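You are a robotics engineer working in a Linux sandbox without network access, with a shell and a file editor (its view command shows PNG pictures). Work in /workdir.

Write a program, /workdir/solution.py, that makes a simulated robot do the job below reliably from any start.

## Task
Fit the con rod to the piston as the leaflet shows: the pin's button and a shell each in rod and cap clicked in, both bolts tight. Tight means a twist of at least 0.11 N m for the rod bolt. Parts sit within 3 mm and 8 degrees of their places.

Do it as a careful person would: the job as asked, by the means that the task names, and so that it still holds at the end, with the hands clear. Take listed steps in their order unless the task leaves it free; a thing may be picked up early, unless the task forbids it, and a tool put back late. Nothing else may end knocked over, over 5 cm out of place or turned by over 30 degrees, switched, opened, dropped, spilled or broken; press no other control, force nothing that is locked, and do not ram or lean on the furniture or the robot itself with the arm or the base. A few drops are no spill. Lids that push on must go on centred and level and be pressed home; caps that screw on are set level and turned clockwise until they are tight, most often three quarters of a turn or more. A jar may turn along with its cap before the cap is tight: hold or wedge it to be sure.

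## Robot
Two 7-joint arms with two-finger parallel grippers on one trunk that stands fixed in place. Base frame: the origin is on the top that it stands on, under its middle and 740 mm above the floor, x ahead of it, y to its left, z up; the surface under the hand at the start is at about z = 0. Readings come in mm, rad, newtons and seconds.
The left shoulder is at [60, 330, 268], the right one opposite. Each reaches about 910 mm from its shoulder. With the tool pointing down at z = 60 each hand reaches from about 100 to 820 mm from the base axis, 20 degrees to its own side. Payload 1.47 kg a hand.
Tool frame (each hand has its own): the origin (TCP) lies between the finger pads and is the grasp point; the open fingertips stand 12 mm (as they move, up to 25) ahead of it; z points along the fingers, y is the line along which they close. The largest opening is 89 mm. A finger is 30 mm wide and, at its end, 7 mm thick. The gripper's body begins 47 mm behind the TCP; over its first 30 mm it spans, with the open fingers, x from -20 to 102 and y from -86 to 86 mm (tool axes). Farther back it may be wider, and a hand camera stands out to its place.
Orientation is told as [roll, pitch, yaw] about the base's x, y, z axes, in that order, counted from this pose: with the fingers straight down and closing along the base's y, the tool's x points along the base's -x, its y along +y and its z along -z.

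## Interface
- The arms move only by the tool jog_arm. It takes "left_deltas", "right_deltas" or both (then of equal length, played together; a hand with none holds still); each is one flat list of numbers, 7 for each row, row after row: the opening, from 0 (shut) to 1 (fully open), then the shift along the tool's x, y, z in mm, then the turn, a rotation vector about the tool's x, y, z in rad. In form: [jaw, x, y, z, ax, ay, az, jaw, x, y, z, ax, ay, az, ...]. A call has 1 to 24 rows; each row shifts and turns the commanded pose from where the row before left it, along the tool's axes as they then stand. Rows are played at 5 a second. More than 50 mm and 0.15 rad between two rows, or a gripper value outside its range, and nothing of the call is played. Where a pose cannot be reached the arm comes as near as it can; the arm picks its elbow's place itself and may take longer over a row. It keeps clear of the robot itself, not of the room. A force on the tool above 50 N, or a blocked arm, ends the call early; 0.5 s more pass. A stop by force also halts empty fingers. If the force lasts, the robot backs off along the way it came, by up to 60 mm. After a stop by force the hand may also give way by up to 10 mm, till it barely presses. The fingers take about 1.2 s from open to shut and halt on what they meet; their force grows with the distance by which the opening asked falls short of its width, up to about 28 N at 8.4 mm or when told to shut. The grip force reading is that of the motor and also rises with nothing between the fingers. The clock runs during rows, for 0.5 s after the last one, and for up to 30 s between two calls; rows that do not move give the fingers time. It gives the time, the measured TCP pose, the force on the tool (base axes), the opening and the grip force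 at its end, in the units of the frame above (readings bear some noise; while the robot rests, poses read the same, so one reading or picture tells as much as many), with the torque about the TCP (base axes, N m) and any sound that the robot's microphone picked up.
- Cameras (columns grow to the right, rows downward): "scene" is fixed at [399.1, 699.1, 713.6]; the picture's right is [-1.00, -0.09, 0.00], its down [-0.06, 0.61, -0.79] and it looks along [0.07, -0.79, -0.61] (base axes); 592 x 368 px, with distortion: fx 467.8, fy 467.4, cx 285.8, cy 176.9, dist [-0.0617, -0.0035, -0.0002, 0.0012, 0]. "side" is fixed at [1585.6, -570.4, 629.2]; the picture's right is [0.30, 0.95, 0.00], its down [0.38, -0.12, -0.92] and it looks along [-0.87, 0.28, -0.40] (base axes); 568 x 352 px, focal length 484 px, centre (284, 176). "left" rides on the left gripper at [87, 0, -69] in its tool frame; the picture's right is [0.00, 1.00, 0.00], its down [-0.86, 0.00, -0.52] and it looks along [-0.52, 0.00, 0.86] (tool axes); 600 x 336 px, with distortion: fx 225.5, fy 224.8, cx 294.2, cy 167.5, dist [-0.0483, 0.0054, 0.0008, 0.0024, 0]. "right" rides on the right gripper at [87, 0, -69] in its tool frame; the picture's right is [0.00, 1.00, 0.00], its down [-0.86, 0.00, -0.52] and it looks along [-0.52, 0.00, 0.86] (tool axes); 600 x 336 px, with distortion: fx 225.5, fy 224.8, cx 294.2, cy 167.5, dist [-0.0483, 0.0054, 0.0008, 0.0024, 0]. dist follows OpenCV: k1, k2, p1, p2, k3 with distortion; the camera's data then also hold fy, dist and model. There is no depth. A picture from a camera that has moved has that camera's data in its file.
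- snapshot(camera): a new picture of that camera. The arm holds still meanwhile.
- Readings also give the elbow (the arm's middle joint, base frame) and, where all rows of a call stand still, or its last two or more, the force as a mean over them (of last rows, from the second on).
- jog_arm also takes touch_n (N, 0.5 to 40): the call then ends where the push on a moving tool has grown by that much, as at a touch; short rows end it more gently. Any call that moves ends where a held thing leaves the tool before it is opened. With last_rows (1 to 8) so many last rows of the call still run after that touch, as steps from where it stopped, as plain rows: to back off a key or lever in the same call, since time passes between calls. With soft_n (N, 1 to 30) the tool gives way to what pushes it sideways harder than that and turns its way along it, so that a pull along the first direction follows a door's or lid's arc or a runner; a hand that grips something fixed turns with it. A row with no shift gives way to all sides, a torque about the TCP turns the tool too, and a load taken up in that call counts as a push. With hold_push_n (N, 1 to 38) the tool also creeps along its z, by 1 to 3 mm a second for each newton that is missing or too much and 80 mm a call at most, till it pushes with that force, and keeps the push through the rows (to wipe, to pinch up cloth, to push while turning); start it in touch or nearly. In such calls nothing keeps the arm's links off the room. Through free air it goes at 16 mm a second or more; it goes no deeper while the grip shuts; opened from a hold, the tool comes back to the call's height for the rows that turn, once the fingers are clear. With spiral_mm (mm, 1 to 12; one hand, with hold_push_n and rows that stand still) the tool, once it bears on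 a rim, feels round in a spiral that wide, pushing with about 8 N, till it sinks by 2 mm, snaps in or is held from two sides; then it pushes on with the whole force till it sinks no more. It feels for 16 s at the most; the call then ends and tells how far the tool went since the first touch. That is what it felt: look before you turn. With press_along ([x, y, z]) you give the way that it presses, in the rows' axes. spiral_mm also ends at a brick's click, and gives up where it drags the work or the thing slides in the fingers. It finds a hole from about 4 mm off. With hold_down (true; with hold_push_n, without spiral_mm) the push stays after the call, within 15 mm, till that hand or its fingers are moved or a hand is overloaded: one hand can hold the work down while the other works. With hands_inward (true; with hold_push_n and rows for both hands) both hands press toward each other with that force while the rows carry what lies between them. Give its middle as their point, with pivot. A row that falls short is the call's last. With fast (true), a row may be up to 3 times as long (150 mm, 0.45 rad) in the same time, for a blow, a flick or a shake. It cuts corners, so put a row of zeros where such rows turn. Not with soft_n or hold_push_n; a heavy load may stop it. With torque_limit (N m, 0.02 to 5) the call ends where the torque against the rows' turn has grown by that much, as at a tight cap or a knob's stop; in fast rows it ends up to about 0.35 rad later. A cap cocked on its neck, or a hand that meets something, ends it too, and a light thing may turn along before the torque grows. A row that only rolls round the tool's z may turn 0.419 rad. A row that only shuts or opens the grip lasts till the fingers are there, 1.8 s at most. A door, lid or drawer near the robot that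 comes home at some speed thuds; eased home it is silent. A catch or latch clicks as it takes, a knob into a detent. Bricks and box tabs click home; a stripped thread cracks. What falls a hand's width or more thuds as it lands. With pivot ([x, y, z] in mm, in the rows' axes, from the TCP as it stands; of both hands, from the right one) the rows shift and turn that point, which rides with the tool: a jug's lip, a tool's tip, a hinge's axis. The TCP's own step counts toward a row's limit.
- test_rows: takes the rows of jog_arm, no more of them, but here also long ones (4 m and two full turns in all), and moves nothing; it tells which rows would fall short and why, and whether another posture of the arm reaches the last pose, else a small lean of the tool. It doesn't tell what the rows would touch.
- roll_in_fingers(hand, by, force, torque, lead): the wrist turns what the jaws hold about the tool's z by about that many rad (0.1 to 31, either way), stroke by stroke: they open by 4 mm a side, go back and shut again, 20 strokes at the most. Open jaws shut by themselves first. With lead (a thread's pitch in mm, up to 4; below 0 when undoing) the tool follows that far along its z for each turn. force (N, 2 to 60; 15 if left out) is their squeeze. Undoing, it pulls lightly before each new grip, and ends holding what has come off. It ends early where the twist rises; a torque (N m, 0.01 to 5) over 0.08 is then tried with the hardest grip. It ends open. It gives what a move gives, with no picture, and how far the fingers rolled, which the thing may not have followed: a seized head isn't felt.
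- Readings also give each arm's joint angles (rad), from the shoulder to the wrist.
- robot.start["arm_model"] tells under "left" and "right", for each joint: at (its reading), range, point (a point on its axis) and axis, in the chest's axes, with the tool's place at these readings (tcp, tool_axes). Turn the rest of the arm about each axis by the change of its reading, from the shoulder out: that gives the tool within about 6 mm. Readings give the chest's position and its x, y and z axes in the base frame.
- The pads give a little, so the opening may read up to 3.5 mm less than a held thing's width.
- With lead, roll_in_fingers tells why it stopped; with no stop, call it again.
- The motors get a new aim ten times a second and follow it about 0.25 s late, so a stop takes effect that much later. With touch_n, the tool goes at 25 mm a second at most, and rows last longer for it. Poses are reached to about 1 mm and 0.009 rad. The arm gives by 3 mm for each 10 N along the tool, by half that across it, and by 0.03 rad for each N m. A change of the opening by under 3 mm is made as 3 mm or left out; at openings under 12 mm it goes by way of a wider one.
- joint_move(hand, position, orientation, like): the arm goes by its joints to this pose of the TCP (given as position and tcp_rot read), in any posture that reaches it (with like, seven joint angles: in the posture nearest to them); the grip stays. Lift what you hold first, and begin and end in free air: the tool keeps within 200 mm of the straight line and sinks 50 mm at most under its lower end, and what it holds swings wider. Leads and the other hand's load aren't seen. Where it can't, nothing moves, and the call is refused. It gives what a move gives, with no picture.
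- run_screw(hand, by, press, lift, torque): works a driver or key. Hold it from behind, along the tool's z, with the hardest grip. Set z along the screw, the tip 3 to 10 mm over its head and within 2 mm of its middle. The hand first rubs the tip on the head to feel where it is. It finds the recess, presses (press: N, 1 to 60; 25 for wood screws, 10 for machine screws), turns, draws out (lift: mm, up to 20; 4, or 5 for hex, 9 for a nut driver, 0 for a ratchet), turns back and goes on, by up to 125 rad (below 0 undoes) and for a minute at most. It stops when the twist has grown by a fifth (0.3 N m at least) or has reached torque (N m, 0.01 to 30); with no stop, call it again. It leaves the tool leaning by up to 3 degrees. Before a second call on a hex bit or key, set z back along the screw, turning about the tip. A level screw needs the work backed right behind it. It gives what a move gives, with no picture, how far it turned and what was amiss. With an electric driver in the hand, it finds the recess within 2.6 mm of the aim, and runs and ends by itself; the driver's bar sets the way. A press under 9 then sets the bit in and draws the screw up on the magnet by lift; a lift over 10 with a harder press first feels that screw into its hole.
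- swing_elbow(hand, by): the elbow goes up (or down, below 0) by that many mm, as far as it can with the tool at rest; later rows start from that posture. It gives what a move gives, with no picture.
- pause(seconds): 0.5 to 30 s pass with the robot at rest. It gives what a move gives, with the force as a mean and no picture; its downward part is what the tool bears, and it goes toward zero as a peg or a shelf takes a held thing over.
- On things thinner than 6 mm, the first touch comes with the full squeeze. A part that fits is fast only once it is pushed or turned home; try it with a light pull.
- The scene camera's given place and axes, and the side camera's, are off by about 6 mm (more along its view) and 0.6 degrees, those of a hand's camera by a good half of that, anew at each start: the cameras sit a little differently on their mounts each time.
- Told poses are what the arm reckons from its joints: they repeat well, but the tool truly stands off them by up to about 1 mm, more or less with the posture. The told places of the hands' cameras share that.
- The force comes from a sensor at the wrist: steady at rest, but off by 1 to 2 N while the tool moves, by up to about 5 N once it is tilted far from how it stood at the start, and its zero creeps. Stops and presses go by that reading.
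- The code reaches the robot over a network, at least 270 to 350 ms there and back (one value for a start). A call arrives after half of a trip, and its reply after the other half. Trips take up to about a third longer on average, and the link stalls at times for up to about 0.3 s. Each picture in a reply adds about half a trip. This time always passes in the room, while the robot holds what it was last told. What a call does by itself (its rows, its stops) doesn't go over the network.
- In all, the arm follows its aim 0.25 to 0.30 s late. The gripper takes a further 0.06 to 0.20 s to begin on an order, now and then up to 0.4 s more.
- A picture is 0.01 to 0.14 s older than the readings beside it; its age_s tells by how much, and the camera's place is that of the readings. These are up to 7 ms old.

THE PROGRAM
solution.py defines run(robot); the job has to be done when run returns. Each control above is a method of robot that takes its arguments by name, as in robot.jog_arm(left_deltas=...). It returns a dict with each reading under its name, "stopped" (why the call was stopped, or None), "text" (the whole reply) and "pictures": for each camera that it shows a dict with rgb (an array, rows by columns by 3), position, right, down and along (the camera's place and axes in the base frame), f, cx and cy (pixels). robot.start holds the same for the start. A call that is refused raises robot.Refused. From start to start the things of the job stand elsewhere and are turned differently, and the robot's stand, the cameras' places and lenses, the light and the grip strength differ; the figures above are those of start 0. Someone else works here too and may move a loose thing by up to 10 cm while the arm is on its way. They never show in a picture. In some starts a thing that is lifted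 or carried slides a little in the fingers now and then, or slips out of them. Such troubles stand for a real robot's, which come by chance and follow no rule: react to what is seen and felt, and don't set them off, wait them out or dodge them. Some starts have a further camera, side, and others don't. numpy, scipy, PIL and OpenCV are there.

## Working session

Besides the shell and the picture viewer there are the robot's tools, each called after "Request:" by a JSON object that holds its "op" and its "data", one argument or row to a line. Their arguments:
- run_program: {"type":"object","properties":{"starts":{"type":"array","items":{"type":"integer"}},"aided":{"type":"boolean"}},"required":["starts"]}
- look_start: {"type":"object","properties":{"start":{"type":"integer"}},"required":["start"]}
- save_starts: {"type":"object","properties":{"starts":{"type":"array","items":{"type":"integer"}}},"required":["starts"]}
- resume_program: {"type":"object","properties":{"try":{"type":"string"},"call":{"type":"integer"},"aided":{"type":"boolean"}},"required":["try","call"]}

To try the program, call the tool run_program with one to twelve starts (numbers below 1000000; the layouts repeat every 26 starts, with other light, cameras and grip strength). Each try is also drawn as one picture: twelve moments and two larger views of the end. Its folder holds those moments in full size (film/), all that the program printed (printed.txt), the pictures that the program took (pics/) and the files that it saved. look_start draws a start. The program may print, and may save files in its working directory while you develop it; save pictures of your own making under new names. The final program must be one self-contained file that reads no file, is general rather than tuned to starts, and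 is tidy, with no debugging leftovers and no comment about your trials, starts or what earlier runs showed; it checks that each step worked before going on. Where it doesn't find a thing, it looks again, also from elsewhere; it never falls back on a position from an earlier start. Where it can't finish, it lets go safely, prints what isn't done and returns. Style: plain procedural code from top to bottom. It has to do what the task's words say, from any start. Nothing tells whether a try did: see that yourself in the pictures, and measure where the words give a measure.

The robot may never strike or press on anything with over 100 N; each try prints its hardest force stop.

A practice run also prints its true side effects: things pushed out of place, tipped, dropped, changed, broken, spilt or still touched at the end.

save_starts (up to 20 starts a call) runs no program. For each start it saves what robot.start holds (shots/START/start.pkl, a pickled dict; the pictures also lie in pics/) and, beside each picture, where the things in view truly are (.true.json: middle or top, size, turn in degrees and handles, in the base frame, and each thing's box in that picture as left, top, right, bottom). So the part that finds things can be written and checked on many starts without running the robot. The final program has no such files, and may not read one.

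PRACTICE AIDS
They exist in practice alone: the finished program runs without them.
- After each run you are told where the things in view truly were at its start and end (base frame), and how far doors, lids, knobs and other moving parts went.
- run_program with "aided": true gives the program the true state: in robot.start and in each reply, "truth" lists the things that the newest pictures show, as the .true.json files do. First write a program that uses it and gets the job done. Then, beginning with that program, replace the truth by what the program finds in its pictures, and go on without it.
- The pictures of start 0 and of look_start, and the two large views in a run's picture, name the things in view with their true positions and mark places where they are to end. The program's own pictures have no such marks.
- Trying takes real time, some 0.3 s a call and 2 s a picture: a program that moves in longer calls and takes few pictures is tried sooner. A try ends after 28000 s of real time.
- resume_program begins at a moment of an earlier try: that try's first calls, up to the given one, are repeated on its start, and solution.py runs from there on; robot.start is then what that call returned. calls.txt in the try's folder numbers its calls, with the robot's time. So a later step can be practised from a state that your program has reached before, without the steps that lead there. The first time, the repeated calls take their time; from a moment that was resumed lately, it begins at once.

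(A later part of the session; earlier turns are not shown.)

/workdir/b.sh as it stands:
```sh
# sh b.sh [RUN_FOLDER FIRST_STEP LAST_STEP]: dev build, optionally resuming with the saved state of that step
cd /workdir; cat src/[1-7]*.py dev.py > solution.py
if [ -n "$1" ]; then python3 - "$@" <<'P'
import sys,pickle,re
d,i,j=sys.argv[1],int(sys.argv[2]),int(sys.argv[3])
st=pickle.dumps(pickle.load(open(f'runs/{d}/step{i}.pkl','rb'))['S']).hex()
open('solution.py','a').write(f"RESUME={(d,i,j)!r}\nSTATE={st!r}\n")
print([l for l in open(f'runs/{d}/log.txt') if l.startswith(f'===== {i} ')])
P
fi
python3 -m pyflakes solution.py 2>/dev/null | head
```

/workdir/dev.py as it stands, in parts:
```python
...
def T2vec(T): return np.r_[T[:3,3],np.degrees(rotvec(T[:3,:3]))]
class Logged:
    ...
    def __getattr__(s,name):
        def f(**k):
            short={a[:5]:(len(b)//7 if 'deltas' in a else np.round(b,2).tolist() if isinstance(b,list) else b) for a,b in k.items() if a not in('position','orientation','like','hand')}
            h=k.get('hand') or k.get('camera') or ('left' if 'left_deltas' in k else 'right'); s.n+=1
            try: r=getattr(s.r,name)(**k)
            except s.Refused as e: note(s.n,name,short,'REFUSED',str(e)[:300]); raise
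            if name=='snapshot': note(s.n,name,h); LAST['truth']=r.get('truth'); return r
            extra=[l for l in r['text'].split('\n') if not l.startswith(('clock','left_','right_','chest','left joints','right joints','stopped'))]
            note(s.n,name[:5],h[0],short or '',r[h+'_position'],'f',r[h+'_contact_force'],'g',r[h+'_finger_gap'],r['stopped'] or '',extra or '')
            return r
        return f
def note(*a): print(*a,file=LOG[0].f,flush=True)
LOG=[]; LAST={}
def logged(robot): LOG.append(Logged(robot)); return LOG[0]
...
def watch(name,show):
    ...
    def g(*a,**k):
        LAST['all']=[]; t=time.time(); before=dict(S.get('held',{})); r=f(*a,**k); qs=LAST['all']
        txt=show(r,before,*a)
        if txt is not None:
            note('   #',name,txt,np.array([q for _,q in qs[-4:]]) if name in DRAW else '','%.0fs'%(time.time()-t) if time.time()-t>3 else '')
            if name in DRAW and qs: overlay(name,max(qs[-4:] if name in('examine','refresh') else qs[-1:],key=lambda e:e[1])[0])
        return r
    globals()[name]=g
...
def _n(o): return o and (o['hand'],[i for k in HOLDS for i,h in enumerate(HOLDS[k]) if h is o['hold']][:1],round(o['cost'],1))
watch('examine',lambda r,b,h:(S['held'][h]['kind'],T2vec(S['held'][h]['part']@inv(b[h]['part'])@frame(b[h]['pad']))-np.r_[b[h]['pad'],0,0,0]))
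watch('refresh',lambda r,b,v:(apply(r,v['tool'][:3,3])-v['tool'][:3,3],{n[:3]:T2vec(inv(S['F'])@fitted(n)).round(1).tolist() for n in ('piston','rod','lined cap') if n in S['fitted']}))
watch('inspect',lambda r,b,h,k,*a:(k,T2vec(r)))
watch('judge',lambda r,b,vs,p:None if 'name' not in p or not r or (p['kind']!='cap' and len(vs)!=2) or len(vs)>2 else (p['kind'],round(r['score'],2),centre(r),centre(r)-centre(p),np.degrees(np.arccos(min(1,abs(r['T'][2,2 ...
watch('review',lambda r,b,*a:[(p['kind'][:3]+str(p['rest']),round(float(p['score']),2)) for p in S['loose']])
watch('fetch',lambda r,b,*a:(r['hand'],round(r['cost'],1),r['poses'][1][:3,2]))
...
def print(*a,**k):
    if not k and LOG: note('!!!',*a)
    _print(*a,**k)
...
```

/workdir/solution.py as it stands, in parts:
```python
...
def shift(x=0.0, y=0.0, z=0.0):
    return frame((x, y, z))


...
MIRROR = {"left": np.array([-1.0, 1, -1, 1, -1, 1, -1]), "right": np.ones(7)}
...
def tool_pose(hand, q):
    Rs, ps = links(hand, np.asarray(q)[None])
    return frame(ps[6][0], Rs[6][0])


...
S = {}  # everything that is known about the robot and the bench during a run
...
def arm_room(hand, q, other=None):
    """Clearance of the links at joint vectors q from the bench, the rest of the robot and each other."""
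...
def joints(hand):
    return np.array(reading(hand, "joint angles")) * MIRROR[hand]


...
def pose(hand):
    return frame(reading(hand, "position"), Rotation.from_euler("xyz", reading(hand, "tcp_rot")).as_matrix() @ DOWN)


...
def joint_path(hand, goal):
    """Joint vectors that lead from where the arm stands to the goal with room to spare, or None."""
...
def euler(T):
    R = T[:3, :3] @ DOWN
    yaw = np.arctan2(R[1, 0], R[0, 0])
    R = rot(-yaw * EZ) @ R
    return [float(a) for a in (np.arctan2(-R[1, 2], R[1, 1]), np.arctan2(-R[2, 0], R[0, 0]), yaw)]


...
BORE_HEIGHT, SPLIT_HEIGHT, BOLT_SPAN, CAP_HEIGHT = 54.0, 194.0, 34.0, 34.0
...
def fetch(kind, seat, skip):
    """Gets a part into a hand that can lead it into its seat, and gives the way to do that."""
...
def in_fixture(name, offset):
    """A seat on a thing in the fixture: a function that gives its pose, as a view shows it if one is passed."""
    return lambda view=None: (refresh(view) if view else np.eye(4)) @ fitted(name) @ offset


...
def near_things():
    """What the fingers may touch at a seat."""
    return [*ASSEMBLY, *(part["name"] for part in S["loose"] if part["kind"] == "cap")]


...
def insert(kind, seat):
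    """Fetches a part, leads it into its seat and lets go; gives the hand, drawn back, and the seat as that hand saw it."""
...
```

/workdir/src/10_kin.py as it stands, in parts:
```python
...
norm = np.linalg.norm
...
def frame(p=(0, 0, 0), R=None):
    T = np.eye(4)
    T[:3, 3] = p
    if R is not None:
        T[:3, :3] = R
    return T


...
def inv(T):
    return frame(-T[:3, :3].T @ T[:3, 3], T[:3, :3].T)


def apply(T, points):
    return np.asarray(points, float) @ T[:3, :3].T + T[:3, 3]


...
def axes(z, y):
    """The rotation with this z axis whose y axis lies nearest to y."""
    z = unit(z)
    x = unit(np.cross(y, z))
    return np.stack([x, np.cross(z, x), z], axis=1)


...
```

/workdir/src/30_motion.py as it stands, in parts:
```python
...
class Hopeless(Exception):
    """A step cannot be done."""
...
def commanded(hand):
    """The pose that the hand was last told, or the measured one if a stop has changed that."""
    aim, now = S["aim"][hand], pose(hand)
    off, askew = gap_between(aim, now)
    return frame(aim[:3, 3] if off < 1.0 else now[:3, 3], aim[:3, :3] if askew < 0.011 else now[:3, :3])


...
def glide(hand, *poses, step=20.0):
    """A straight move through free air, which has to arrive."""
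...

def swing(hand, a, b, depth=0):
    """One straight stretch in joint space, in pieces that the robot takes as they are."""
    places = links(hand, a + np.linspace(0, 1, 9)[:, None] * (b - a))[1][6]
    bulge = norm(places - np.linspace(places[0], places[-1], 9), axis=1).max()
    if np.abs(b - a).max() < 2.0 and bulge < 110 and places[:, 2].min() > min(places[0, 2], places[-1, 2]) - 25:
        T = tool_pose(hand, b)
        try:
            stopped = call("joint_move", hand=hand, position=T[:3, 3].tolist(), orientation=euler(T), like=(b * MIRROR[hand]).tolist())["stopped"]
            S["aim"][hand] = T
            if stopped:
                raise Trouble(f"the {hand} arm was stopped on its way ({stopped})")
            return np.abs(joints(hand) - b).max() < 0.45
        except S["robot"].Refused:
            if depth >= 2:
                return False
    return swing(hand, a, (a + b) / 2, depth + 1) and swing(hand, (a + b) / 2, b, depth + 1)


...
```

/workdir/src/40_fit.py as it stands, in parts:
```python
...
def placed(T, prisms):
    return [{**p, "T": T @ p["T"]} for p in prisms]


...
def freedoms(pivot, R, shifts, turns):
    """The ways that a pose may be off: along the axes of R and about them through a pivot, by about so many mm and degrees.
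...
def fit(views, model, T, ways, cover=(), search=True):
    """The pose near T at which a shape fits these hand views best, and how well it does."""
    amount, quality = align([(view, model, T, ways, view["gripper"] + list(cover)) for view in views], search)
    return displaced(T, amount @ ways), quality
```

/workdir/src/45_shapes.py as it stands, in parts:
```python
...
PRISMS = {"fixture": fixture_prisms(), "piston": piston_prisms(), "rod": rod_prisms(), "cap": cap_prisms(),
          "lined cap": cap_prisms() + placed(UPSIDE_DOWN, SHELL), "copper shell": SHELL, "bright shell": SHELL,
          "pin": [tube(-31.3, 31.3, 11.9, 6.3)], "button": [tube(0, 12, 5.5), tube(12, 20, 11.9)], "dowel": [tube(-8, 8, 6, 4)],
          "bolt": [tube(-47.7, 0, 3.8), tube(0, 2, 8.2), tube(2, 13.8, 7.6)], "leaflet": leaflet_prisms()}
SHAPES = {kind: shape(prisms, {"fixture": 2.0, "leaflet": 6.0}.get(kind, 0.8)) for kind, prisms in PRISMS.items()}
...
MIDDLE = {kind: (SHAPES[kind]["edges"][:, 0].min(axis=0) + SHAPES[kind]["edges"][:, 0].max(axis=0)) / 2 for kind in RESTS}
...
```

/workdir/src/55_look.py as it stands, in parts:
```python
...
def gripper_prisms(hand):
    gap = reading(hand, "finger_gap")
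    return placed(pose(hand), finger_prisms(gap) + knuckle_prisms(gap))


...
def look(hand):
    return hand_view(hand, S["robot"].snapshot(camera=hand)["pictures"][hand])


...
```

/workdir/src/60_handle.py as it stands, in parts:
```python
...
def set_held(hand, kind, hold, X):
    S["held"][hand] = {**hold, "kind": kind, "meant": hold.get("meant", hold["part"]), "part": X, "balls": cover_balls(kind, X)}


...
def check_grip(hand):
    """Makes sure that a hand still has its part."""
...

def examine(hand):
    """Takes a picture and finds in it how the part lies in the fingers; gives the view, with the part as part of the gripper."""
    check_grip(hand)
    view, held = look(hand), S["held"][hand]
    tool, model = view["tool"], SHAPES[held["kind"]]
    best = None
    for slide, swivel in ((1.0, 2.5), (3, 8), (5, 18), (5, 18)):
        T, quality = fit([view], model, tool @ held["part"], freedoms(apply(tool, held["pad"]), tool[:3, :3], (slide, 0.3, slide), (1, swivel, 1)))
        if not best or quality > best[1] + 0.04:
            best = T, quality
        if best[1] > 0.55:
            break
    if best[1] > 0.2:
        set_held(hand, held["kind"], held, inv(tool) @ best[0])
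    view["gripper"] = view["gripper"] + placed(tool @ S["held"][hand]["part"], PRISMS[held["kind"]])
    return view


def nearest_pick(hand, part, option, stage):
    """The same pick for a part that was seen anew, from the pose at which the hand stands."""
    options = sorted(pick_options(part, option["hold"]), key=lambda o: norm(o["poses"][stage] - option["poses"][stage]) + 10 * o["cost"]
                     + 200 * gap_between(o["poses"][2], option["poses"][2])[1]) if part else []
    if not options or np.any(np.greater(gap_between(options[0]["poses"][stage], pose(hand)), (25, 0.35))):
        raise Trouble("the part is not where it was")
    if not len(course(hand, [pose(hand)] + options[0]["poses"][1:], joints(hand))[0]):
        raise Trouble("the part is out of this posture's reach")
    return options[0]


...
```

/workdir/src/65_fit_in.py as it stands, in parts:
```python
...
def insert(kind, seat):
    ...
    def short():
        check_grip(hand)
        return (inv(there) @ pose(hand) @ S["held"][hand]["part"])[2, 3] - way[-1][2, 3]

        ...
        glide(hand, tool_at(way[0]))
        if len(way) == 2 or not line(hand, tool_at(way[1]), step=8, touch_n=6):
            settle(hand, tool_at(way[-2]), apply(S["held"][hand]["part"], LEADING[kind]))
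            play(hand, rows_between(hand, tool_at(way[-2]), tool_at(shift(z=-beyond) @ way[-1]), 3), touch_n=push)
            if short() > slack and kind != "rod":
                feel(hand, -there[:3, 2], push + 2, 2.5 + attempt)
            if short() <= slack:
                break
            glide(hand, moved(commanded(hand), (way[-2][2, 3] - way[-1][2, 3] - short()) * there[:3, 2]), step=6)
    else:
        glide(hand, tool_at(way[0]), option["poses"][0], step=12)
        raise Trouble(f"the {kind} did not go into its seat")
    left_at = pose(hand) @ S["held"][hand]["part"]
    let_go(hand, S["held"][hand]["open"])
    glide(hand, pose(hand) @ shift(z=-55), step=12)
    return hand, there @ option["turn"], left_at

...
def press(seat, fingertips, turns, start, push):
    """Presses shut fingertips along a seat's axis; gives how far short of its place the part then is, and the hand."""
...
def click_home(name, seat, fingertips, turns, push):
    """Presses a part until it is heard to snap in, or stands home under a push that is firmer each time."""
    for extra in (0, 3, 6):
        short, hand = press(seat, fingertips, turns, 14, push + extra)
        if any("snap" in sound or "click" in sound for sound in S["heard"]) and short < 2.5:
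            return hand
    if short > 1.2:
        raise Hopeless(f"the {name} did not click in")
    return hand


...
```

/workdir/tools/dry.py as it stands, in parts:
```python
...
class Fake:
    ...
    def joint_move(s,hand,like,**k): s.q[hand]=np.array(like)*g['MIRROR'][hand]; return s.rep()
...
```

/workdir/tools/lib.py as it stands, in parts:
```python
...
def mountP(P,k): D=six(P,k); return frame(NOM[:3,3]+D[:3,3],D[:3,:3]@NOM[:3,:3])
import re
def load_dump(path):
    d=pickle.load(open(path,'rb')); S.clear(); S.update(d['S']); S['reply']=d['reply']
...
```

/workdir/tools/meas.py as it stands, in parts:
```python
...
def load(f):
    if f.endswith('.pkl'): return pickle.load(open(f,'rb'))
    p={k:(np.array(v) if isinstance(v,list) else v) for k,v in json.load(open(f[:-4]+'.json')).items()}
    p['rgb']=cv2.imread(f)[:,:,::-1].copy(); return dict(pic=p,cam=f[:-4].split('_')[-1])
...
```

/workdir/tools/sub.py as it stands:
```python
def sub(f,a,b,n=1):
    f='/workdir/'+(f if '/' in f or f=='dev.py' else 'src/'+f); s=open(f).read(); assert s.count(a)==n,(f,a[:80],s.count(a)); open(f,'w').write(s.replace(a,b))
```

View /workdir/v/a.png

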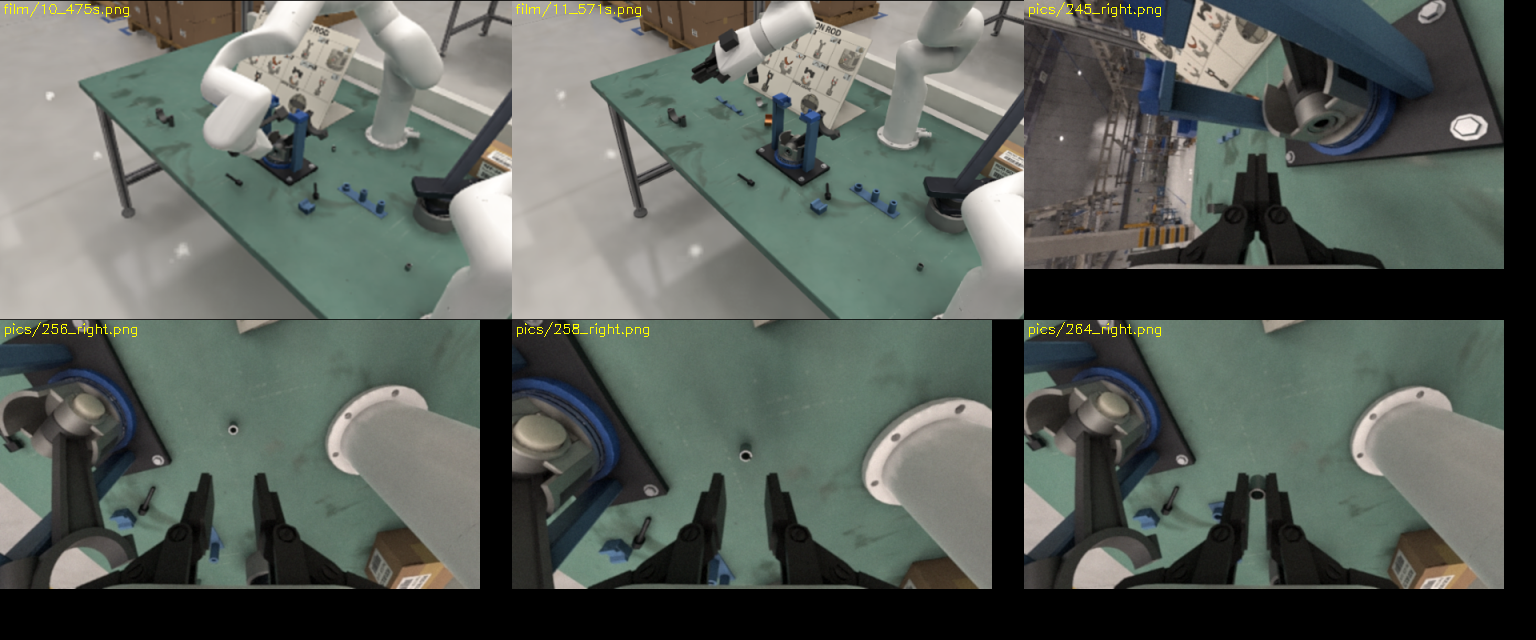

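```bash
cd /workdir && python3 - <<'E'
import sys; sys.path.insert(0,'tools')
from sub import sub
sub('dev.py',"except s.Refused as e: note(s.n,name,short,'REFUSED',str(e)[:300]); raise","except s.Refused as e: s.n-=1; note('  ',name,short,'REFUSED',str(e)[:40],joints(h),np.array(k.get('like',0))*MIRROR[h],np.array(k.get('position',0)).round()); raise")
sub('dev.py',"r['stopped'] or '',extra or '')","(r['stopped'] or '').replace('the force on the tool changed by as much as was asked; the commanded pose now lies on the row','touch|').split('|')[0][:150],extra or '',('dq %.2f'%np.abs(np.array(r[h+'_joint angles'])-k['like']).max() if 'like' in k else ''))")
sub('dev.py',"short={a[:5]:(len(b)//7 if 'deltas' in a else","short={a[:(1 if 'deltas' in a else 4)]:(len(b)//7 if 'deltas' in a else")
sub('dev.py',"def note(*a): print(*a,file=LOG[0].f,flush=True)","import re\ndef note(*a): print(re.sub(r'np.float64|array|[\\'(){},]','',' '.join(map(str,a))).replace('  ',' '),file=LOG[0].f,flush=True)")
E
sh b.sh && python3 - <<'E'
import pickle
st=pickle.dumps(pickle.load(open('/workdir/runs/021_start0/end.pkl','rb'))['S']).hex()
open('/workdir/solution.py','a').write(f"STATE={st!r}\n"+'''
def run(robot):
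    robot=logged(robot); S.update(pickle.loads(bytes.fromhex(STATE))); S.update(robot=robot,reply=robot.start)
    h='right'; q=joints(h); note(q, pose(h), arm_room(h,q[None]))
    def tryq(b,like=True):
        T=tool_pose(h,b)
        try:
            r=robot.joint_move(hand=h,position=T[:3,3].tolist(),orientation=euler(T),**({'like':(b*MIRROR[h]).tolist()} if like else {})); S['reply']=r; note('ok',joints(h)-b); return True
        except robot.Refused as e: return False
    for j in range(7):
        for s in (-1,1):
            b=q.copy(); b[j]+=0.15*s; note('joint',j,s)
            if tryq(b): tryq(q)
    seat=in_fixture("rod", shift(-BOLT_SPAN, 0, 2))
    o=fetch('dowel',seat(),near_things()); note(o['postures'][:12:3]); note(joint_path(h,o['postures'][0]))
    tryq(o['postures'][0]); tryq(o['postures'][0],False)
''')
E
```

```text
(no output)
```

Request:
{"op": "resume_program", "data": {
  "try": "021_start0",
  "call": 226,
  "aided": true
}}

```text
start 0: the program ran to its end; ended at 536 s after 30 calls; force stops 6, the hardest at 79 N; side effects: pr dowel0 is still touched; picture: runs/022_start0/film.png
truly, at the start (base frame, mm): con rod middle [558.0, -296.0, 12.0], turned 38.0 degrees; gudgeon pin middle [312.0, 0.0, 26.0], turned 135.0 degrees; rod cap middle [756.0, -351.0, 17.0], turned 142.0 degrees; ring dowel middle [226.0, -247.0, 8.0], turned 140.0 degrees; ring dowel middle [98.0, 160.0, 8.0], turned 62.0 degrees; pin button middle [392.0, -16.0, 10.0], turned -61.0 degrees; copper bearing shell middle [462.0, -362.0, 13.0], turned 91.0 degrees; bright bearing shell middle [493.0, -473.0, 13.0], turned 122.0 degrees; rod bolt middle [286.0, -64.0, 6.0], turned -26.0 degrees; rod bolt middle [485.0, -121.0, 6.0],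 turned 53.0 degrees; leaflet middle [357.0, -551.0, 133.0], turned 137.0 degrees; slipper piston middle [382.0, -184.0, 45.0], turned 135.0 degrees
truly, at the end (base frame, mm): con rod middle [382.0, -183.0, 115.0], turned -44.0 degrees; gudgeon pin middle [410.0, -153.0, 53.0], turned 145.0 degrees; rod cap middle [756.0, -351.0, 17.0], turned 142.0 degrees; ring dowel middle [474.0, -128.0, 326.0], turned 105.0 degrees; ring dowel middle [98.0, 160.0, 8.0], turned 62.0 degrees; pin button middle [400.0, -199.0, 64.0], turned -140.0 degrees; copper bearing shell middle [462.0, -362.0, 13.0], turned 91.0 degrees; bright bearing shell middle [493.0, -473.0, 13.0], turned 122.0 degrees; rod bolt middle [286.0, -64.0, 6.0], turned -26.0 degrees; rod bolt middle [485.0, -121.0, 6.0], turned 53.0 degrees; slipper piston middle [382.0, -184.0, 45.0], turned 138.0 degrees
```

```bash
cd /workdir && cut -c1-200 runs/022_start0/log.txt | grep -v "^joint" | head -60
```

```text
[ 2.39 0.73 -2.44 2.38 -1.89 -0.7 -2.17] [[  0.05  -0.64  0.77 453.9 ]
 [ -0.93  0.25  0.26 -134.6 ]
 [ -0.36  -0.73  -0.59 342.1 ]
 [  0.   0.   0.   1. ]] [72.68]
1 joint r [479.0 -196.6 342.0] f [0.3 -1.2 -0.3] g 12.0 [stops so far: 6 the hardest at 79 N] dq 0.01
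ok [ 0.01 -0.01 -0.01 -0.  -0.  0.01 0. ]
2 joint r [453.8 -134.4 341.7] f [0.3 -1.3 -0.3] g 12.0 [stops so far: 6 the hardest at 79 N] dq 0.05
ok [-0.05 0.03 0.02 0.01 0.04 -0.04 -0.02]
3 joint r [420.5 -77.9 341.4] f [0.4 -1.3 -0.6] g 12.0 [stops so far: 6 the hardest at 79 N] dq 0.04
ok [-0.04 0.03 0.02 0.01 0.04 -0.03 -0.02]
4 joint r [453.8 -134.8 341.4] f [0.3 -1.0 0.2] g 12.0 [stops so far: 6 the hardest at 79 N] dq 0.03
ok [-0.03 0.02 0.01 0.01 0.03 -0.02 -0.02]
5 joint r [460.5 -141.1 317.5] f [0.5 -1.3 -0.4] g 12.0 [stops so far: 6 the hardest at 79 N] dq 0.07
ok [-0.07 0.04 0.04 0.01 0.05 -0.05 -0.03]
6 joint r [454.1 -134.7 341.9] f [0.6 -1.1 -0.1] g 12.0 [stops so far: 6 the hardest at 79 N] dq 0.04
ok [-0.04 0.03 0.02 0.01 0.04 -0.03 -0.03]
7 joint r [444.5 -126.4 364.0] f [0.4 -1.1 -0.4] g 12.0 [stops so far: 6 the hardest at 79 N] dq 0.02
ok [-0.01 0.01 0.  0.01 0.02 -0.01 -0.01]
8 joint r [453.9 -134.4 341.5] f [0.4 -1.2 -0.2] g 12.0 [stops so far: 6 the hardest at 79 N] dq 0.04
ok [-0.04 0.03 0.02 0.01 0.04 -0.04 -0.03]
9 joint r [466.6 -186.8 382.3] f [0.3 -1.2 -0.2] g 12.0 [stops so far: 6 the hardest at 79 N] dq 0.05
ok [-0.05 0.02 0.02 0.01 0.04 -0.04 -0.02]
10 joint r [454.0 -134.7 341.6] f [0.6 -0.9 -0.1] g 12.0 [stops so far: 6 the hardest at 79 N] dq 0.04
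ok [-0.04 0.02 0.02 0.01 0.03 -0.03 -0.03]
11 joint r [433.0 -88.4 298.8] f [0.7 -1.2 -0.1] g 12.0 [stops so far: 6 the hardest at 79 N] dq 0.03
ok [-0.02 0.03 0.01 0.01 0.02 -0.02 -0.01]
12 joint r [454.0 -135.0 342.0] f [0.3 -1.1 -0.3] g 12.0 [stops so far: 6 the hardest at 79 N] dq 0.05
ok [-0.05 0.03 0.02 0.01 0.04 -0.04 -0.03]
13 joint r [468.1 -106.1 406.9] f [0.8 -1.2 -0.2] g 12.0 [stops so far: 6 the hardest at 79 N] dq 0.04
ok [-0.04 0.02 0.02 0.  0.03 -0.04 -0.01]
14 joint r [453.1 -134.9 341.2] f [0.2 -1.4 -0.5] g 12.0 [stops so far: 6 the hardest at 79 N] dq 0.04
ok [-0.04 0.03 0.02 0.01 0.04 -0.04 -0.03]
15 joint r [429.7 -161.6 278.8] f [0.4 -1.3 -0.3] g 12.0 [stops so far: 6 the hardest at 79 N] dq 0.05
ok [-0.05 0.03 0.03 0.01 0.04 -0.04 -0.03]
16 joint r [454.4 -135.0 341.7] f [0.9 -1.1 -0.4] g 12.0 [stops so far: 6 the hardest at 79 N] dq 0.05
ok [-0.05 0.03 0.02 0.  0.03 -0.04 -0.01]
17 joint r [442.7 -157.7 320.4] f [0.5 -0.9 -0.5] g 12.0 [stops so far: 6 the hardest at 79 N] dq 0.04
ok [-0.02 0.02 0.  0.01 0.04 -0.02 -0.04]
18 joint r [453.9 -135.2 342.0] f [0.5 -1.7 -0.1] g 12.0 [stops so far: 6 the hardest at 79 N] dq 0.03
ok [-0.03 0.02 0.01 0.  0.02 -0.03 -0.01]
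19 joint r [463.9 -116.0 366.0] f [0.5 -1.1 -0.3] g 12.0 [stops so far: 6 the hardest at 79 N] dq 0.04
ok [-0.04 0.03 0.02 0.01 0.03 -0.03 -0.02]
20 joint r [454.2 -135.6 341.9] f [0.5 -1.1 -0.4] g 12.0 [stops so far: 6 the hardest at 79 N] dq 0.05
ok [-0.05 0.03 0.02 0.  0.03 -0.04 -0.01]
21 joint r [422.7 -111.8 335.3] f [0.6 -1.5 -0.3] g 12.0 [stops so far: 6 the hardest at 79 N] dq 0.04
ok [-0.04 0.03 0.02 0.01 0.03 -0.03 -0.01]
22 joint r [453.8 -134.8 341.8] f [0.7 -1.1 -0.2] g 12.0 [stops so far: 6 the hardest at 79 N] dq 0.04
ok [-0.04 0.02 0.02 0.  0.03 -0.03 -0.02]
23 joint r [481.4 -160.0 351.6] f [0.4 -1.1 -0.2] g 12.0 [stops so far: 6 the hardest at 79 N] dq 0.04
ok [-0.03 0.02 0.01 0.01 0.04 -0.03 -0.03]
24 joint r [453.9 -135.2 341.7] f [0.3 -1.3 -0.1] g 12.0 [stops so far: 6 the hardest at 79 N] dq 0.04
ok [-0.04 0.02 0.02 0.01 0.03 -0.03 -0.03]
25 joint r [453.8 -134.9 341.6] f [0.5 -1.1 -0.3] g 12.0 [stops so far: 6 the hardest at 79 N] dq 0.04
ok [-0.04 0.03 0.02 0.01 0.03 -0.03 -0.02]
26 joint r [453.9 -135.0 341.7] f [0.6 -1.2 -0.4] g 12.0 [stops so far: 6 the hardest at 79 N] dq 0.05
ok [-0.05 0.03 0.02 0.  0.03 -0.04 -0.01]
27 joint r [453.7 -134.8 341.5] f [0.5 -1.3 -0.1] g 12.0 [stops so far: 6 the hardest at 79 N] dq 0.04
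ok [-0.04 0.03 0.02 0.01 0.03 -0.03 -0.03]
28 joint r [453.8 -135.0 341.8] f [0.5 -1.2 -0.1] g 12.0 [stops so far: 6 the hardest at 79 N] dq 0.04
ok [-0.04 0.03 0.02 0.01 0.04 -0.03 -0.02]
```

```bash
cd /workdir && cut -c1-200 runs/022_start0/log.txt | tail -14; grep -n "^3[1-7] " runs/021_start0/log.txt | cut -c1-100
```

```text
ok [-0.05 0.03 0.02 0.  0.03 -0.04 -0.01]
joint 6 1
27 joint r [453.7 -134.8 341.5] f [0.5 -1.3 -0.1] g 12.0 [stops so far: 6 the hardest at 79 N] dq 0.04
ok [-0.04 0.03 0.02 0.01 0.03 -0.03 -0.03]
28 joint r [453.8 -135.0 341.8] f [0.5 -1.2 -0.1] g 12.0 [stops so far: 6 the hardest at 79 N] dq 0.04
ok [-0.04 0.03 0.02 0.01 0.04 -0.03 -0.02]
  # fetch right 0.2 [ 0.02 0.02 -1. ] 
[[ 2.44 0.64 -2.35 2.22 0.47 1.39 -0.89]
 [ 2.18 0.83 -2.23 2.2  0.65 1.52 -1.06]
 [ 1.61 -0.82 -0.91 2.2 -0.63 1.5  0.13]
 [ 1.21 -0.56 -0.69 2.23 -0.35 1.34 -0.13]]
[[ 2.35 0.76 -2.42 2.39 -1.85 -0.74 -2.19] [ 2.44 0.64 -2.35 2.22 0.47 1.39 -0.89]]
  joint_move REFUSED it found no way there; nothing moved [ 2.35 0.76 -2.42 2.39 -1.85 -0.74 -2.19] [ 2.44 0.64 -2.35 2.22 0.47 1.39 -0.89] [ 406. -208. 296.]
  joint_move REFUSED it found no way there; nothing moved [ 2.35 0.76 -2.42 2.39 -1.85 -0.74 -2.19] [0. 0. 0. 0. 0. 0. 0.] [ 406. -208. 296.]
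31:31 joint r  [331.6, -329.6, 544.7] f [-0.1, -0.1, -0.1] g 88.8  
32:32 joint_move {} REFUSED it found no way there; nothing moved
33:33 joint r  [258.2, -237.7, 560.9] f [-0.3, -0.1, -0.2] g 88.8  
34:34 joint_move {} REFUSED it found no way there; nothing moved
35:35 joint r  [273.8, -178.7, 518.7] f [-0.3, 0.1, 0.1] g 88.8  
36:36 joint_move {} REFUSED it found no way there; nothing moved
37:37 joint r  [139.4, -309.2, 426.6] f [-0.1, -0.3, -0.1] g 88.8  
```

```bash
cd /workdir && sh b.sh && python3 - <<'E'
import pickle
st=pickle.dumps(pickle.load(open('/workdir/runs/021_start0/end.pkl','rb'))['S']).hex()
open('/workdir/solution.py','a').write(f"STATE={st!r}\n"+'''
def run(robot):
    L=logged(robot); S.update(pickle.loads(bytes.fromhex(STATE))); S.update(robot=L,reply=robot.start)
    h='right'; q=joints(h); g=np.array([2.44,0.64,-2.35,2.22,0.47,1.39,-0.89])
    def tryq(b,like=True):
        T=tool_pose(h,b)
        try:
            t=S['reply']['clock']; r=robot.joint_move(hand=h,position=T[:3,3].tolist(),orientation=euler(T),**({'like':(b*MIRROR[h]).tolist()} if like else {})); S['reply']=r; return 'ok dq%.2f t%.1f'%(np.abs(joints(h)-b).max(),r['clock']-t)
        except robot.Refused as e: return ''
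    P=lambda s:q+s*(g-q)
    for s in (1,.75,.5,.35,.25,.18,.12):
        r=tryq(P(s)); note('from 0 to',s,r,tool_pose(h,P(s))[:3,3],arm_room(h,P(s)[None]))
        if r: tryq(q)
    for s in np.arange(0.05,1.01,0.05):
        r=tryq(P(s)); note('step',round(s,2),r,tool_pose(h,P(s))[:3,3],arm_room(h,P(s)[None]),P(s)[4:6])
''')
E
```

```text
(no output)
```

Request:
{"op": "resume_program", "data": {
  "try": "021_start0",
  "call": 226,
  "aided": true
}}

```text
start 0: the program ran to its end; ended at 532 s after 29 calls; force stops 0; side effects: pr dowel0 is still touched; picture: runs/023_start0/film.png
truly, at the start (base frame, mm): con rod middle [558.0, -296.0, 12.0], turned 38.0 degrees; gudgeon pin middle [312.0, 0.0, 26.0], turned 135.0 degrees; rod cap middle [756.0, -351.0, 17.0], turned 142.0 degrees; ring dowel middle [226.0, -247.0, 8.0], turned 140.0 degrees; ring dowel middle [98.0, 160.0, 8.0], turned 62.0 degrees; pin button middle [392.0, -16.0, 10.0], turned -61.0 degrees; copper bearing shell middle [462.0, -362.0, 13.0], turned 91.0 degrees; bright bearing shell middle [493.0, -473.0, 13.0], turned 122.0 degrees; rod bolt middle [286.0, -64.0, 6.0], turned -26.0 degrees; rod bolt middle [485.0, -121.0, 6.0], turned 53.0 degrees; leaflet middle [357.0, -551.0, 133.0], turned 137.0 degrees; slipper piston middle [382.0, -184.0, 45.0], turned 135.0 degrees
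truly, at the end (base frame, mm): con rod middle [382.0, -183.0, 115.0], turned -44.0 degrees; gudgeon pin middle [410.0, -153.0, 53.0], turned 145.0 degrees; rod cap middle [756.0, -351.0, 17.0], turned 142.0 degrees; ring dowel middle [408.0, -207.0, 272.0], turned -114.0 degrees; ring dowel middle [98.0, 160.0, 8.0], turned 62.0 degrees; pin button middle [400.0, -199.0, 64.0], turned -140.0 degrees; copper bearing shell middle [462.0, -362.0, 13.0], turned 91.0 degrees; bright bearing shell middle [493.0, -473.0, 13.0], turned 122.0 degrees; rod bolt middle [286.0, -64.0, 6.0], turned -26.0 degrees; rod bolt middle [485.0, -121.0, 6.0], turned 53.0 degrees; slipper piston middle [382.0, -184.0, 45.0], turned 138.0 degrees; leaflet middle [357.0, -551.0, 133.0], turned 137.0 degrees
```

```bash
cd /workdir && cat runs/023_start0/log.txt
```

```text
from 0 to 1 [ 407.25 -207.93 298.27] [90.11]
from 0 to 0.75 [ 504.56 -319.75 385.88] [90.53]
from 0 to 0.5 [ 563.84 -288.04 481.8 ] [90.99]
from 0 to 0.35 [ 568.7 -223.2  486.36] [91.29]
from 0 to 0.25 [ 554.77 -180.17 461.51] [91.5]
from 0 to 0.18 ok dq0.08 t3.5 [ 535.97 -156.23 433.25] [88.62]
from 0 to 0.12 ok dq0.07 t1.4 [ 513.83 -142.01 404.21] [83.82]
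step 0.05 ok dq0.05 t1.2 [ 481.24 -134.22 367.68] [77.56] [-1.77 -0.6 ]
step 0.1 ok dq0.07 t1.2 [ 505.25 -138.77 393.93] [82.1] [-1.65 -0.5 ]
step 0.15 ok dq0.07 t1.2 [ 525.59 -148.31 419.15] [86.29] [-1.53 -0.39]
step 0.2 ok dq0.07 t1.3 [ 542.12 -162.35 442.06] [90.1] [-1.41 -0.29]
step 0.25 ok dq0.06 t1.3 [ 554.77 -180.17 461.51] [91.5] [-1.3 -0.18]
step 0.3 ok dq0.01 t1.2 [ 563.59 -200.83 476.52] [91.4] [-1.18 -0.08]
step 0.35 ok dq0.02 t1.3 [ 568.7 -223.2  486.36] [91.29] [-1.06 0.03]
step 0.4 ok dq0.03 t1.2 [ 570.29 -246.06 490.57] [91.19] [-0.94 0.13]
step 0.45 ok dq0.01 t1.3 [ 568.58 -268.1  489. ] [91.09] [-0.83 0.24]
step 0.5 ok dq0.04 t1.2 [ 563.84 -288.04 481.8 ] [90.99] [-0.71 0.34]
step 0.55 ok dq0.02 t1.2 [ 556.37 -304.68 469.42] [90.89] [-0.59 0.45]
step 0.6 ok dq0.04 t1.3 [ 546.43 -316.92 452.57] [90.8] [-0.47 0.55]
step 0.65 ok dq0.05 t1.2 [ 534.32 -323.89 432.24] [90.71] [-0.35 0.66]
step 0.7 ok dq0.03 t1.3 [ 520.28 -324.96 409.57] [90.62] [-0.24 0.76]
step 0.75 ok dq0.05 t1.2 [ 504.56 -319.75 385.88] [90.53] [-0.12 0.87]
step 0.8 ok dq0.05 t2.0 [ 487.37 -308.21 362.51] [90.44] [-0.  0.97]
step 0.85 ok dq0.05 t2.1 [ 468.89 -290.58 340.85] [90.35] [0.12 1.08]
step 0.9 ok dq0.05 t1.2 [ 449.29 -267.4  322.18] [90.27] [0.23 1.18]
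step 0.95 ok dq0.06 t1.2 [ 428.69 -239.5  307.66] [90.19] [0.35 1.29]
step 1.0 ok dq0.06 t1.3 [ 407.25 -207.93 298.27] [90.11] [0.47 1.39]
```

```bash
cd /workdir && head -c 700 shots/0/pics/000_scene.true.json; grep -n "def truth" -A14 tools/lib.py
```

```text
{"time_s": 0.0, "things": [{"name": "con rod", "centre": [558.0, -296.0, 12.0], "size": [85.0, 24.0, 158.0], "yaw": 38.0, "tilt": 90, "foot_top_z": [0.0, 24.0], "box": [231, 131, 277, 171]}, {"name": "gudgeon pin", "centre": [312.0, 0.0, 26.0], "size": [24.0, 24.0, 64.0], "yaw": 135.0, "tilt": 90, "foot_top_z": [13.0, 39.0], "box": [341, 221, 369, 244]}, {"name": "rod cap", "centre": [756.0, -351.0, 17.0], "size": [85.0, 24.0, 34.0], "yaw": 142.0, "tilt": 0, "foot_top_z": [0.0, 34.0], "box": [179, 124, 202, 147]}, {"name": "ring dowel", "centre": [226.0, -247.0, 8.0], "size": [12.0, 11.0, 16.0], "yaw": 140.0, "tilt": 0, "foot_top_z": [0.0, 16.0], "box": [383, 167, 389, 175]}, {"name": "ring 82:def truth(s):
83-    T={}
84-    for k in range(s%26,40,26):
85-      for f in glob.glob(f'/workdir/shots/{k}/pics/*.true.json'):
86-        for t in json.load(open(f))['things']: T[(t['name'],tuple(t['centre']))]={**t,'kind':KIND[t['name']]}
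87-    return list(T.values())
88-def true_F(s):
89-    p=[t for t in truth(s) if t['kind']=='piston'][0]; return frame([*p['centre'][:2],0],rot(EZ*rad(p['yaw'])))
```

```bash
cd /workdir && python3 - <<'E'
import sys; sys.path.insert(0,'tools')
from sub import sub
s=open('src/60_handle.py').read()
a=s.index('def examine(hand):'); b=s.index('def nearest_pick')
s=s[:a]+'''def lie_in_fingers(views, held):
    """The pose of a held part in these views, which have the same tool pose, and whether it has slid."""
    tool, model = views[0]["tool"], SHAPES[held["kind"]]
    T, pad = tool @ held["part"], apply(tool, held["pad"])
    R = axes(pad - views[0]["camera"][:3, 3], tool[:3, 1])
    same, quality = fit(views, model, T, freedoms(pad, R, (0.4, 0.3, 0.15), (0.5, 0.8, 0.5)), search=False)
    if quality > 0.55:
        return same, False
    other, better = max((fit(views, model, T, freedoms(pad, R, (slide, 0.3, slide / 3), (1, swivel, 1)))
                         for slide, swivel in ((1.5, 4), (4, 12), (4, 12))), key=lambda found: found[1])
    return (other, True) if better > max(quality + 0.08, 0.25) else (same, False)


def examine(hand):
    """Takes a picture and finds in it how the part lies in the fingers; gives the view, with the part as part of the gripper.

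    A slide is believed only if it still shows together with a second picture, which has another background."""
    check_grip(hand)
    view, held, here = look(hand), S["held"][hand], commanded(hand)
    T, slid = lie_in_fingers([view], held)
    if slid:
        glide(hand, here @ shift(z=-25))
        T, slid = lie_in_fingers([view, {**look(hand), "camera": view["camera"], "gripper": view["gripper"]}], held)
        glide(hand, here)
    set_held(hand, held["kind"], held, inv(view["tool"]) @ T)
    view["gripper"] = view["gripper"] + placed(T, PRISMS[held["kind"]])
    return view


'''+s[b:]
open('src/60_handle.py','w').write(s)
sub('30_motion.py','def swing(hand, a, b, depth=0):','def swing(hand, a, b):')
sub('30_motion.py','            if depth >= 2:\n','            if np.abs(b - a).max() < 0.12:\n')
sub('30_motion.py','swing(hand, a, (a + b) / 2, depth + 1) and swing(hand, (a + b) / 2, b, depth + 1)','swing(hand, a, (a + b) / 2) and swing(hand, (a + b) / 2, b)')
sub('65_fit_in.py','(way[-2][2, 3] - way[-1][2, 3] - short()) * there[:3, 2]), step=6)','(way[-2][2, 3] - way[-1][2, 3] - short() + 6) * there[:3, 2]), step=6)')
sub('65_fit_in.py','''        short, hand = press(seat, fingertips, turns, 14, push + extra)
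''','''        short, hand = press(seat, fingertips, turns, 14, push + extra)
        if short < -3:
            raise Hopeless(f"the {name} is not in its seat")
''')
sub('dev.py',"""watch('examine',lambda r,b,h:(S['held'][h]['kind'],T2vec(S['held'][h]['part']@inv(b[h]['part'])@frame(b[h]['pad']))-np.r_[b[h]['pad'],0,0,0]))""",
"""NAMES={'rod':'con rod','pin':'gudgeon pin','button':'pin button','dowel':'ring dowel','copper shell':'copper bearing shell','bright shell':'bright bearing shell','cap':'rod cap','lined cap':'rod cap','bolt':'rod bolt'}
def versus(kind,T,R):
    ts=[t for t in (LAST.get('truth') or []) if t['name']==NAMES[kind]]
    if not ts: return 'TRUE?'
    c=apply(T,MIDDLE[kind]); t=min(ts,key=lambda t:norm(t['centre']-c)); tilt=np.degrees(np.arccos(abs(T[2,2])))
    return 'TRUE',((t['centre']-c)@R).round(1),'tilt %d/%.0f'%(t['tilt'],tilt)
watch('examine',lambda r,b,h:(S['held'][h]['kind'],(T2vec(S['held'][h]['part']@inv(b[h]['part'])@frame(b[h]['pad']))-np.r_[b[h]['pad'],0,0,0]).round(1),versus(S['held'][h]['kind'],pose(h)@S['held'][h]['part'],pose(h)[:3,:3])))""")
sub('dev.py',"lambda r,b,h,k,*a:(k,T2vec(r)))","lambda r,b,h,k,seat,*a:(k,T2vec(r).round(1),versus(k,seat()@r,seat()[:3,:3])))")
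sub('dev.py',"[(p['kind'][:3]+str(p['rest']),round(float(p['score']),2)) for p in S['loose']]","[(p['kind'][:3]+str(p['rest']),int(100*p['score'])) for p in S['loose']]")
sub('dev.py',"max(qs[-4:] if name in('examine','refresh') else qs[-1:],key=lambda e:e[1])[0])\n","max(qs[-4:] if name=='refresh' else qs[-1:],key=lambda e:e[1])[0] if name!='examine' else [(r,SHAPES[S['held'][a[0]]['kind']],r['tool']@S['held'][a[0]]['part'],gripper_prisms(a[0]))])\n")
E
cat > tools/lg.sh <<'E'
# lg.sh RUN [from step] [to step]: the notes of a log without the plain moves
f=$(ls -d /workdir/runs/$1* | head -1)/log.txt
awk -v a="${2:-0}" -v b="${3:-99}" '/^===== [0-9]/{s=$2+0;on=(s>=a&&s<=b)} on||(a<0)' $f | grep -E "#|=====|!!!|stopped|heard|went since|Error|roll|REFUSED" | grep -v -E "# (judge|review|take)|REFUSED" | cut -c1-${W:-170}
E
sh b.sh && python3 -c "import solution"
```

```text
(no output)
```

Request:
{"op": "run_program", "data": {
  "starts": [0,2],
  "aided": true
}}

```text
start 0: the program ran to its end; ended at 389 s after 185 calls; force stops 0; side effects: none; picture: runs/024_start0/film.png
truly, at the start (base frame, mm): con rod middle [558.0, -296.0, 12.0], turned 38.0 degrees; gudgeon pin middle [312.0, 0.0, 26.0], turned 135.0 degrees; rod cap middle [756.0, -351.0, 17.0], turned 142.0 degrees; ring dowel middle [226.0, -247.0, 8.0], turned 140.0 degrees; ring dowel middle [98.0, 160.0, 8.0], turned 62.0 degrees; pin button middle [392.0, -16.0, 10.0], turned -61.0 degrees; copper bearing shell middle [462.0, -362.0, 13.0], turned 91.0 degrees; bright bearing shell middle [493.0, -473.0, 13.0], turned 122.0 degrees; rod bolt middle [286.0, -64.0, 6.0], turned -26.0 degrees; rod bolt middle [485.0, -121.0, 6.0], turned 53.0 degrees; leaflet middle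 [357.0, -551.0, 133.0], turned 137.0 degrees; slipper piston middle [382.0, -184.0, 45.0], turned 135.0 degrees
truly, at the end (base frame, mm): con rod middle [382.0, -185.0, 115.0], turned -45.0 degrees; gudgeon pin middle [381.0, -184.0, 53.0], turned 135.0 degrees; rod cap middle [756.0, -351.0, 17.0], turned 142.0 degrees; ring dowel middle [226.0, -247.0, 8.0], turned 140.0 degrees; ring dowel middle [98.0, 160.0, 8.0], turned 62.0 degrees; pin button middle [345.0, 30.0, 9.0], turned -69.0 degrees; copper bearing shell middle [462.0, -362.0, 13.0], turned 91.0 degrees; bright bearing shell middle [493.0, -473.0, 13.0], turned 122.0 degrees; rod bolt middle [286.0, -64.0, 6.0], turned -26.0 degrees; rod bolt middle [485.0, -121.0, 6.0], turned 53.0 degrees; leaflet middle [357.0, -551.0, 133.0], turned 137.0 degrees
a view is left out: the right arm found no way
the pin's button: the button is not where it was; trying again
the pin's button: the part is not where it was; trying again
the pin's button: the fingers did not get hold of the button; trying again
the pin's button: the fingers did not get hold of the button; trying again
the pin's button: the fingers did not get hold of the button; trying again
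the pin's button: the part is not where it was; trying again
the pin's button: the fingers did not get hold of the button; trying again
stopped: it failed too often. Not done: the pin's button, the first dowel, the second dowel, the shell in the rod, the shell in the cap, the cap on the rod, the first bolt, the second bolt, tightening the first bolt, tightening the second bolt

start 2: the program ran to its end; ended at 1051 s after 419 calls; force stops 0; side effects: none; picture: runs/024_start2/film.png
truly, at the start (base frame, mm): con rod middle [656.0, -299.0, 12.0], turned 14.0 degrees; gudgeon pin middle [382.0, -71.0, 26.0], turned 135.0 degrees; rod cap middle [542.0, -145.0, 17.0], turned -54.0 degrees; ring dowel middle [404.0, -347.0, 8.0], turned 95.0 degrees; ring dowel middle [465.0, -59.0, 8.0], turned 72.0 degrees; pin button middle [253.0, -29.0, 10.0], turned -64.0 degrees; copper bearing shell middle [546.0, -640.0, 13.0], turned -64.0 degrees; bright bearing shell middle [641.0, -452.0, 13.0], turned 162.0 degrees; rod bolt middle [341.0, -321.0, 6.0], turned -111.0 degrees; rod bolt middle [457.0, 22.0, 6.0], turned 105.0 degrees; leaflet middle [331.0, -650.0, 133.0], turned 127.0 degrees; slipper piston middle [453.0, -255.0, 45.0], turned 135.0 degrees
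truly, at the end (base frame, mm): con rod middle [452.0, -254.0, 115.0], turned 134.0 degrees; gudgeon pin middle [453.0, -254.0, 53.0], turned 134.0 degrees; rod cap middle [452.0, -254.0, 211.0], turned 134.0 degrees; ring dowel middle [428.0, -230.0, 196.0], turned -134.0 degrees; ring dowel middle [476.0, -279.0, 196.0], turned -149.0 degrees; pin button middle [476.0, -232.0, 54.0], turned 135.0 degrees; copper bearing shell middle [452.0, -254.0, 181.0], turned -46.0 degrees; bright bearing shell middle [452.0, -254.0, 207.0], turned -46.0 degrees; rod bolt middle [476.0, -279.0, 211.0], turned 98.0 degrees; rod bolt middle [428.0, -230.0, 211.0], turned -138.0 degrees
the rod in the piston: the rod did not go into its seat; trying again
the pin: the part is not where it was; trying again
tightening the first bolt: the bolt -1 is not tight yet (the twist at the wrist rose to the torque asked for); trying again
```

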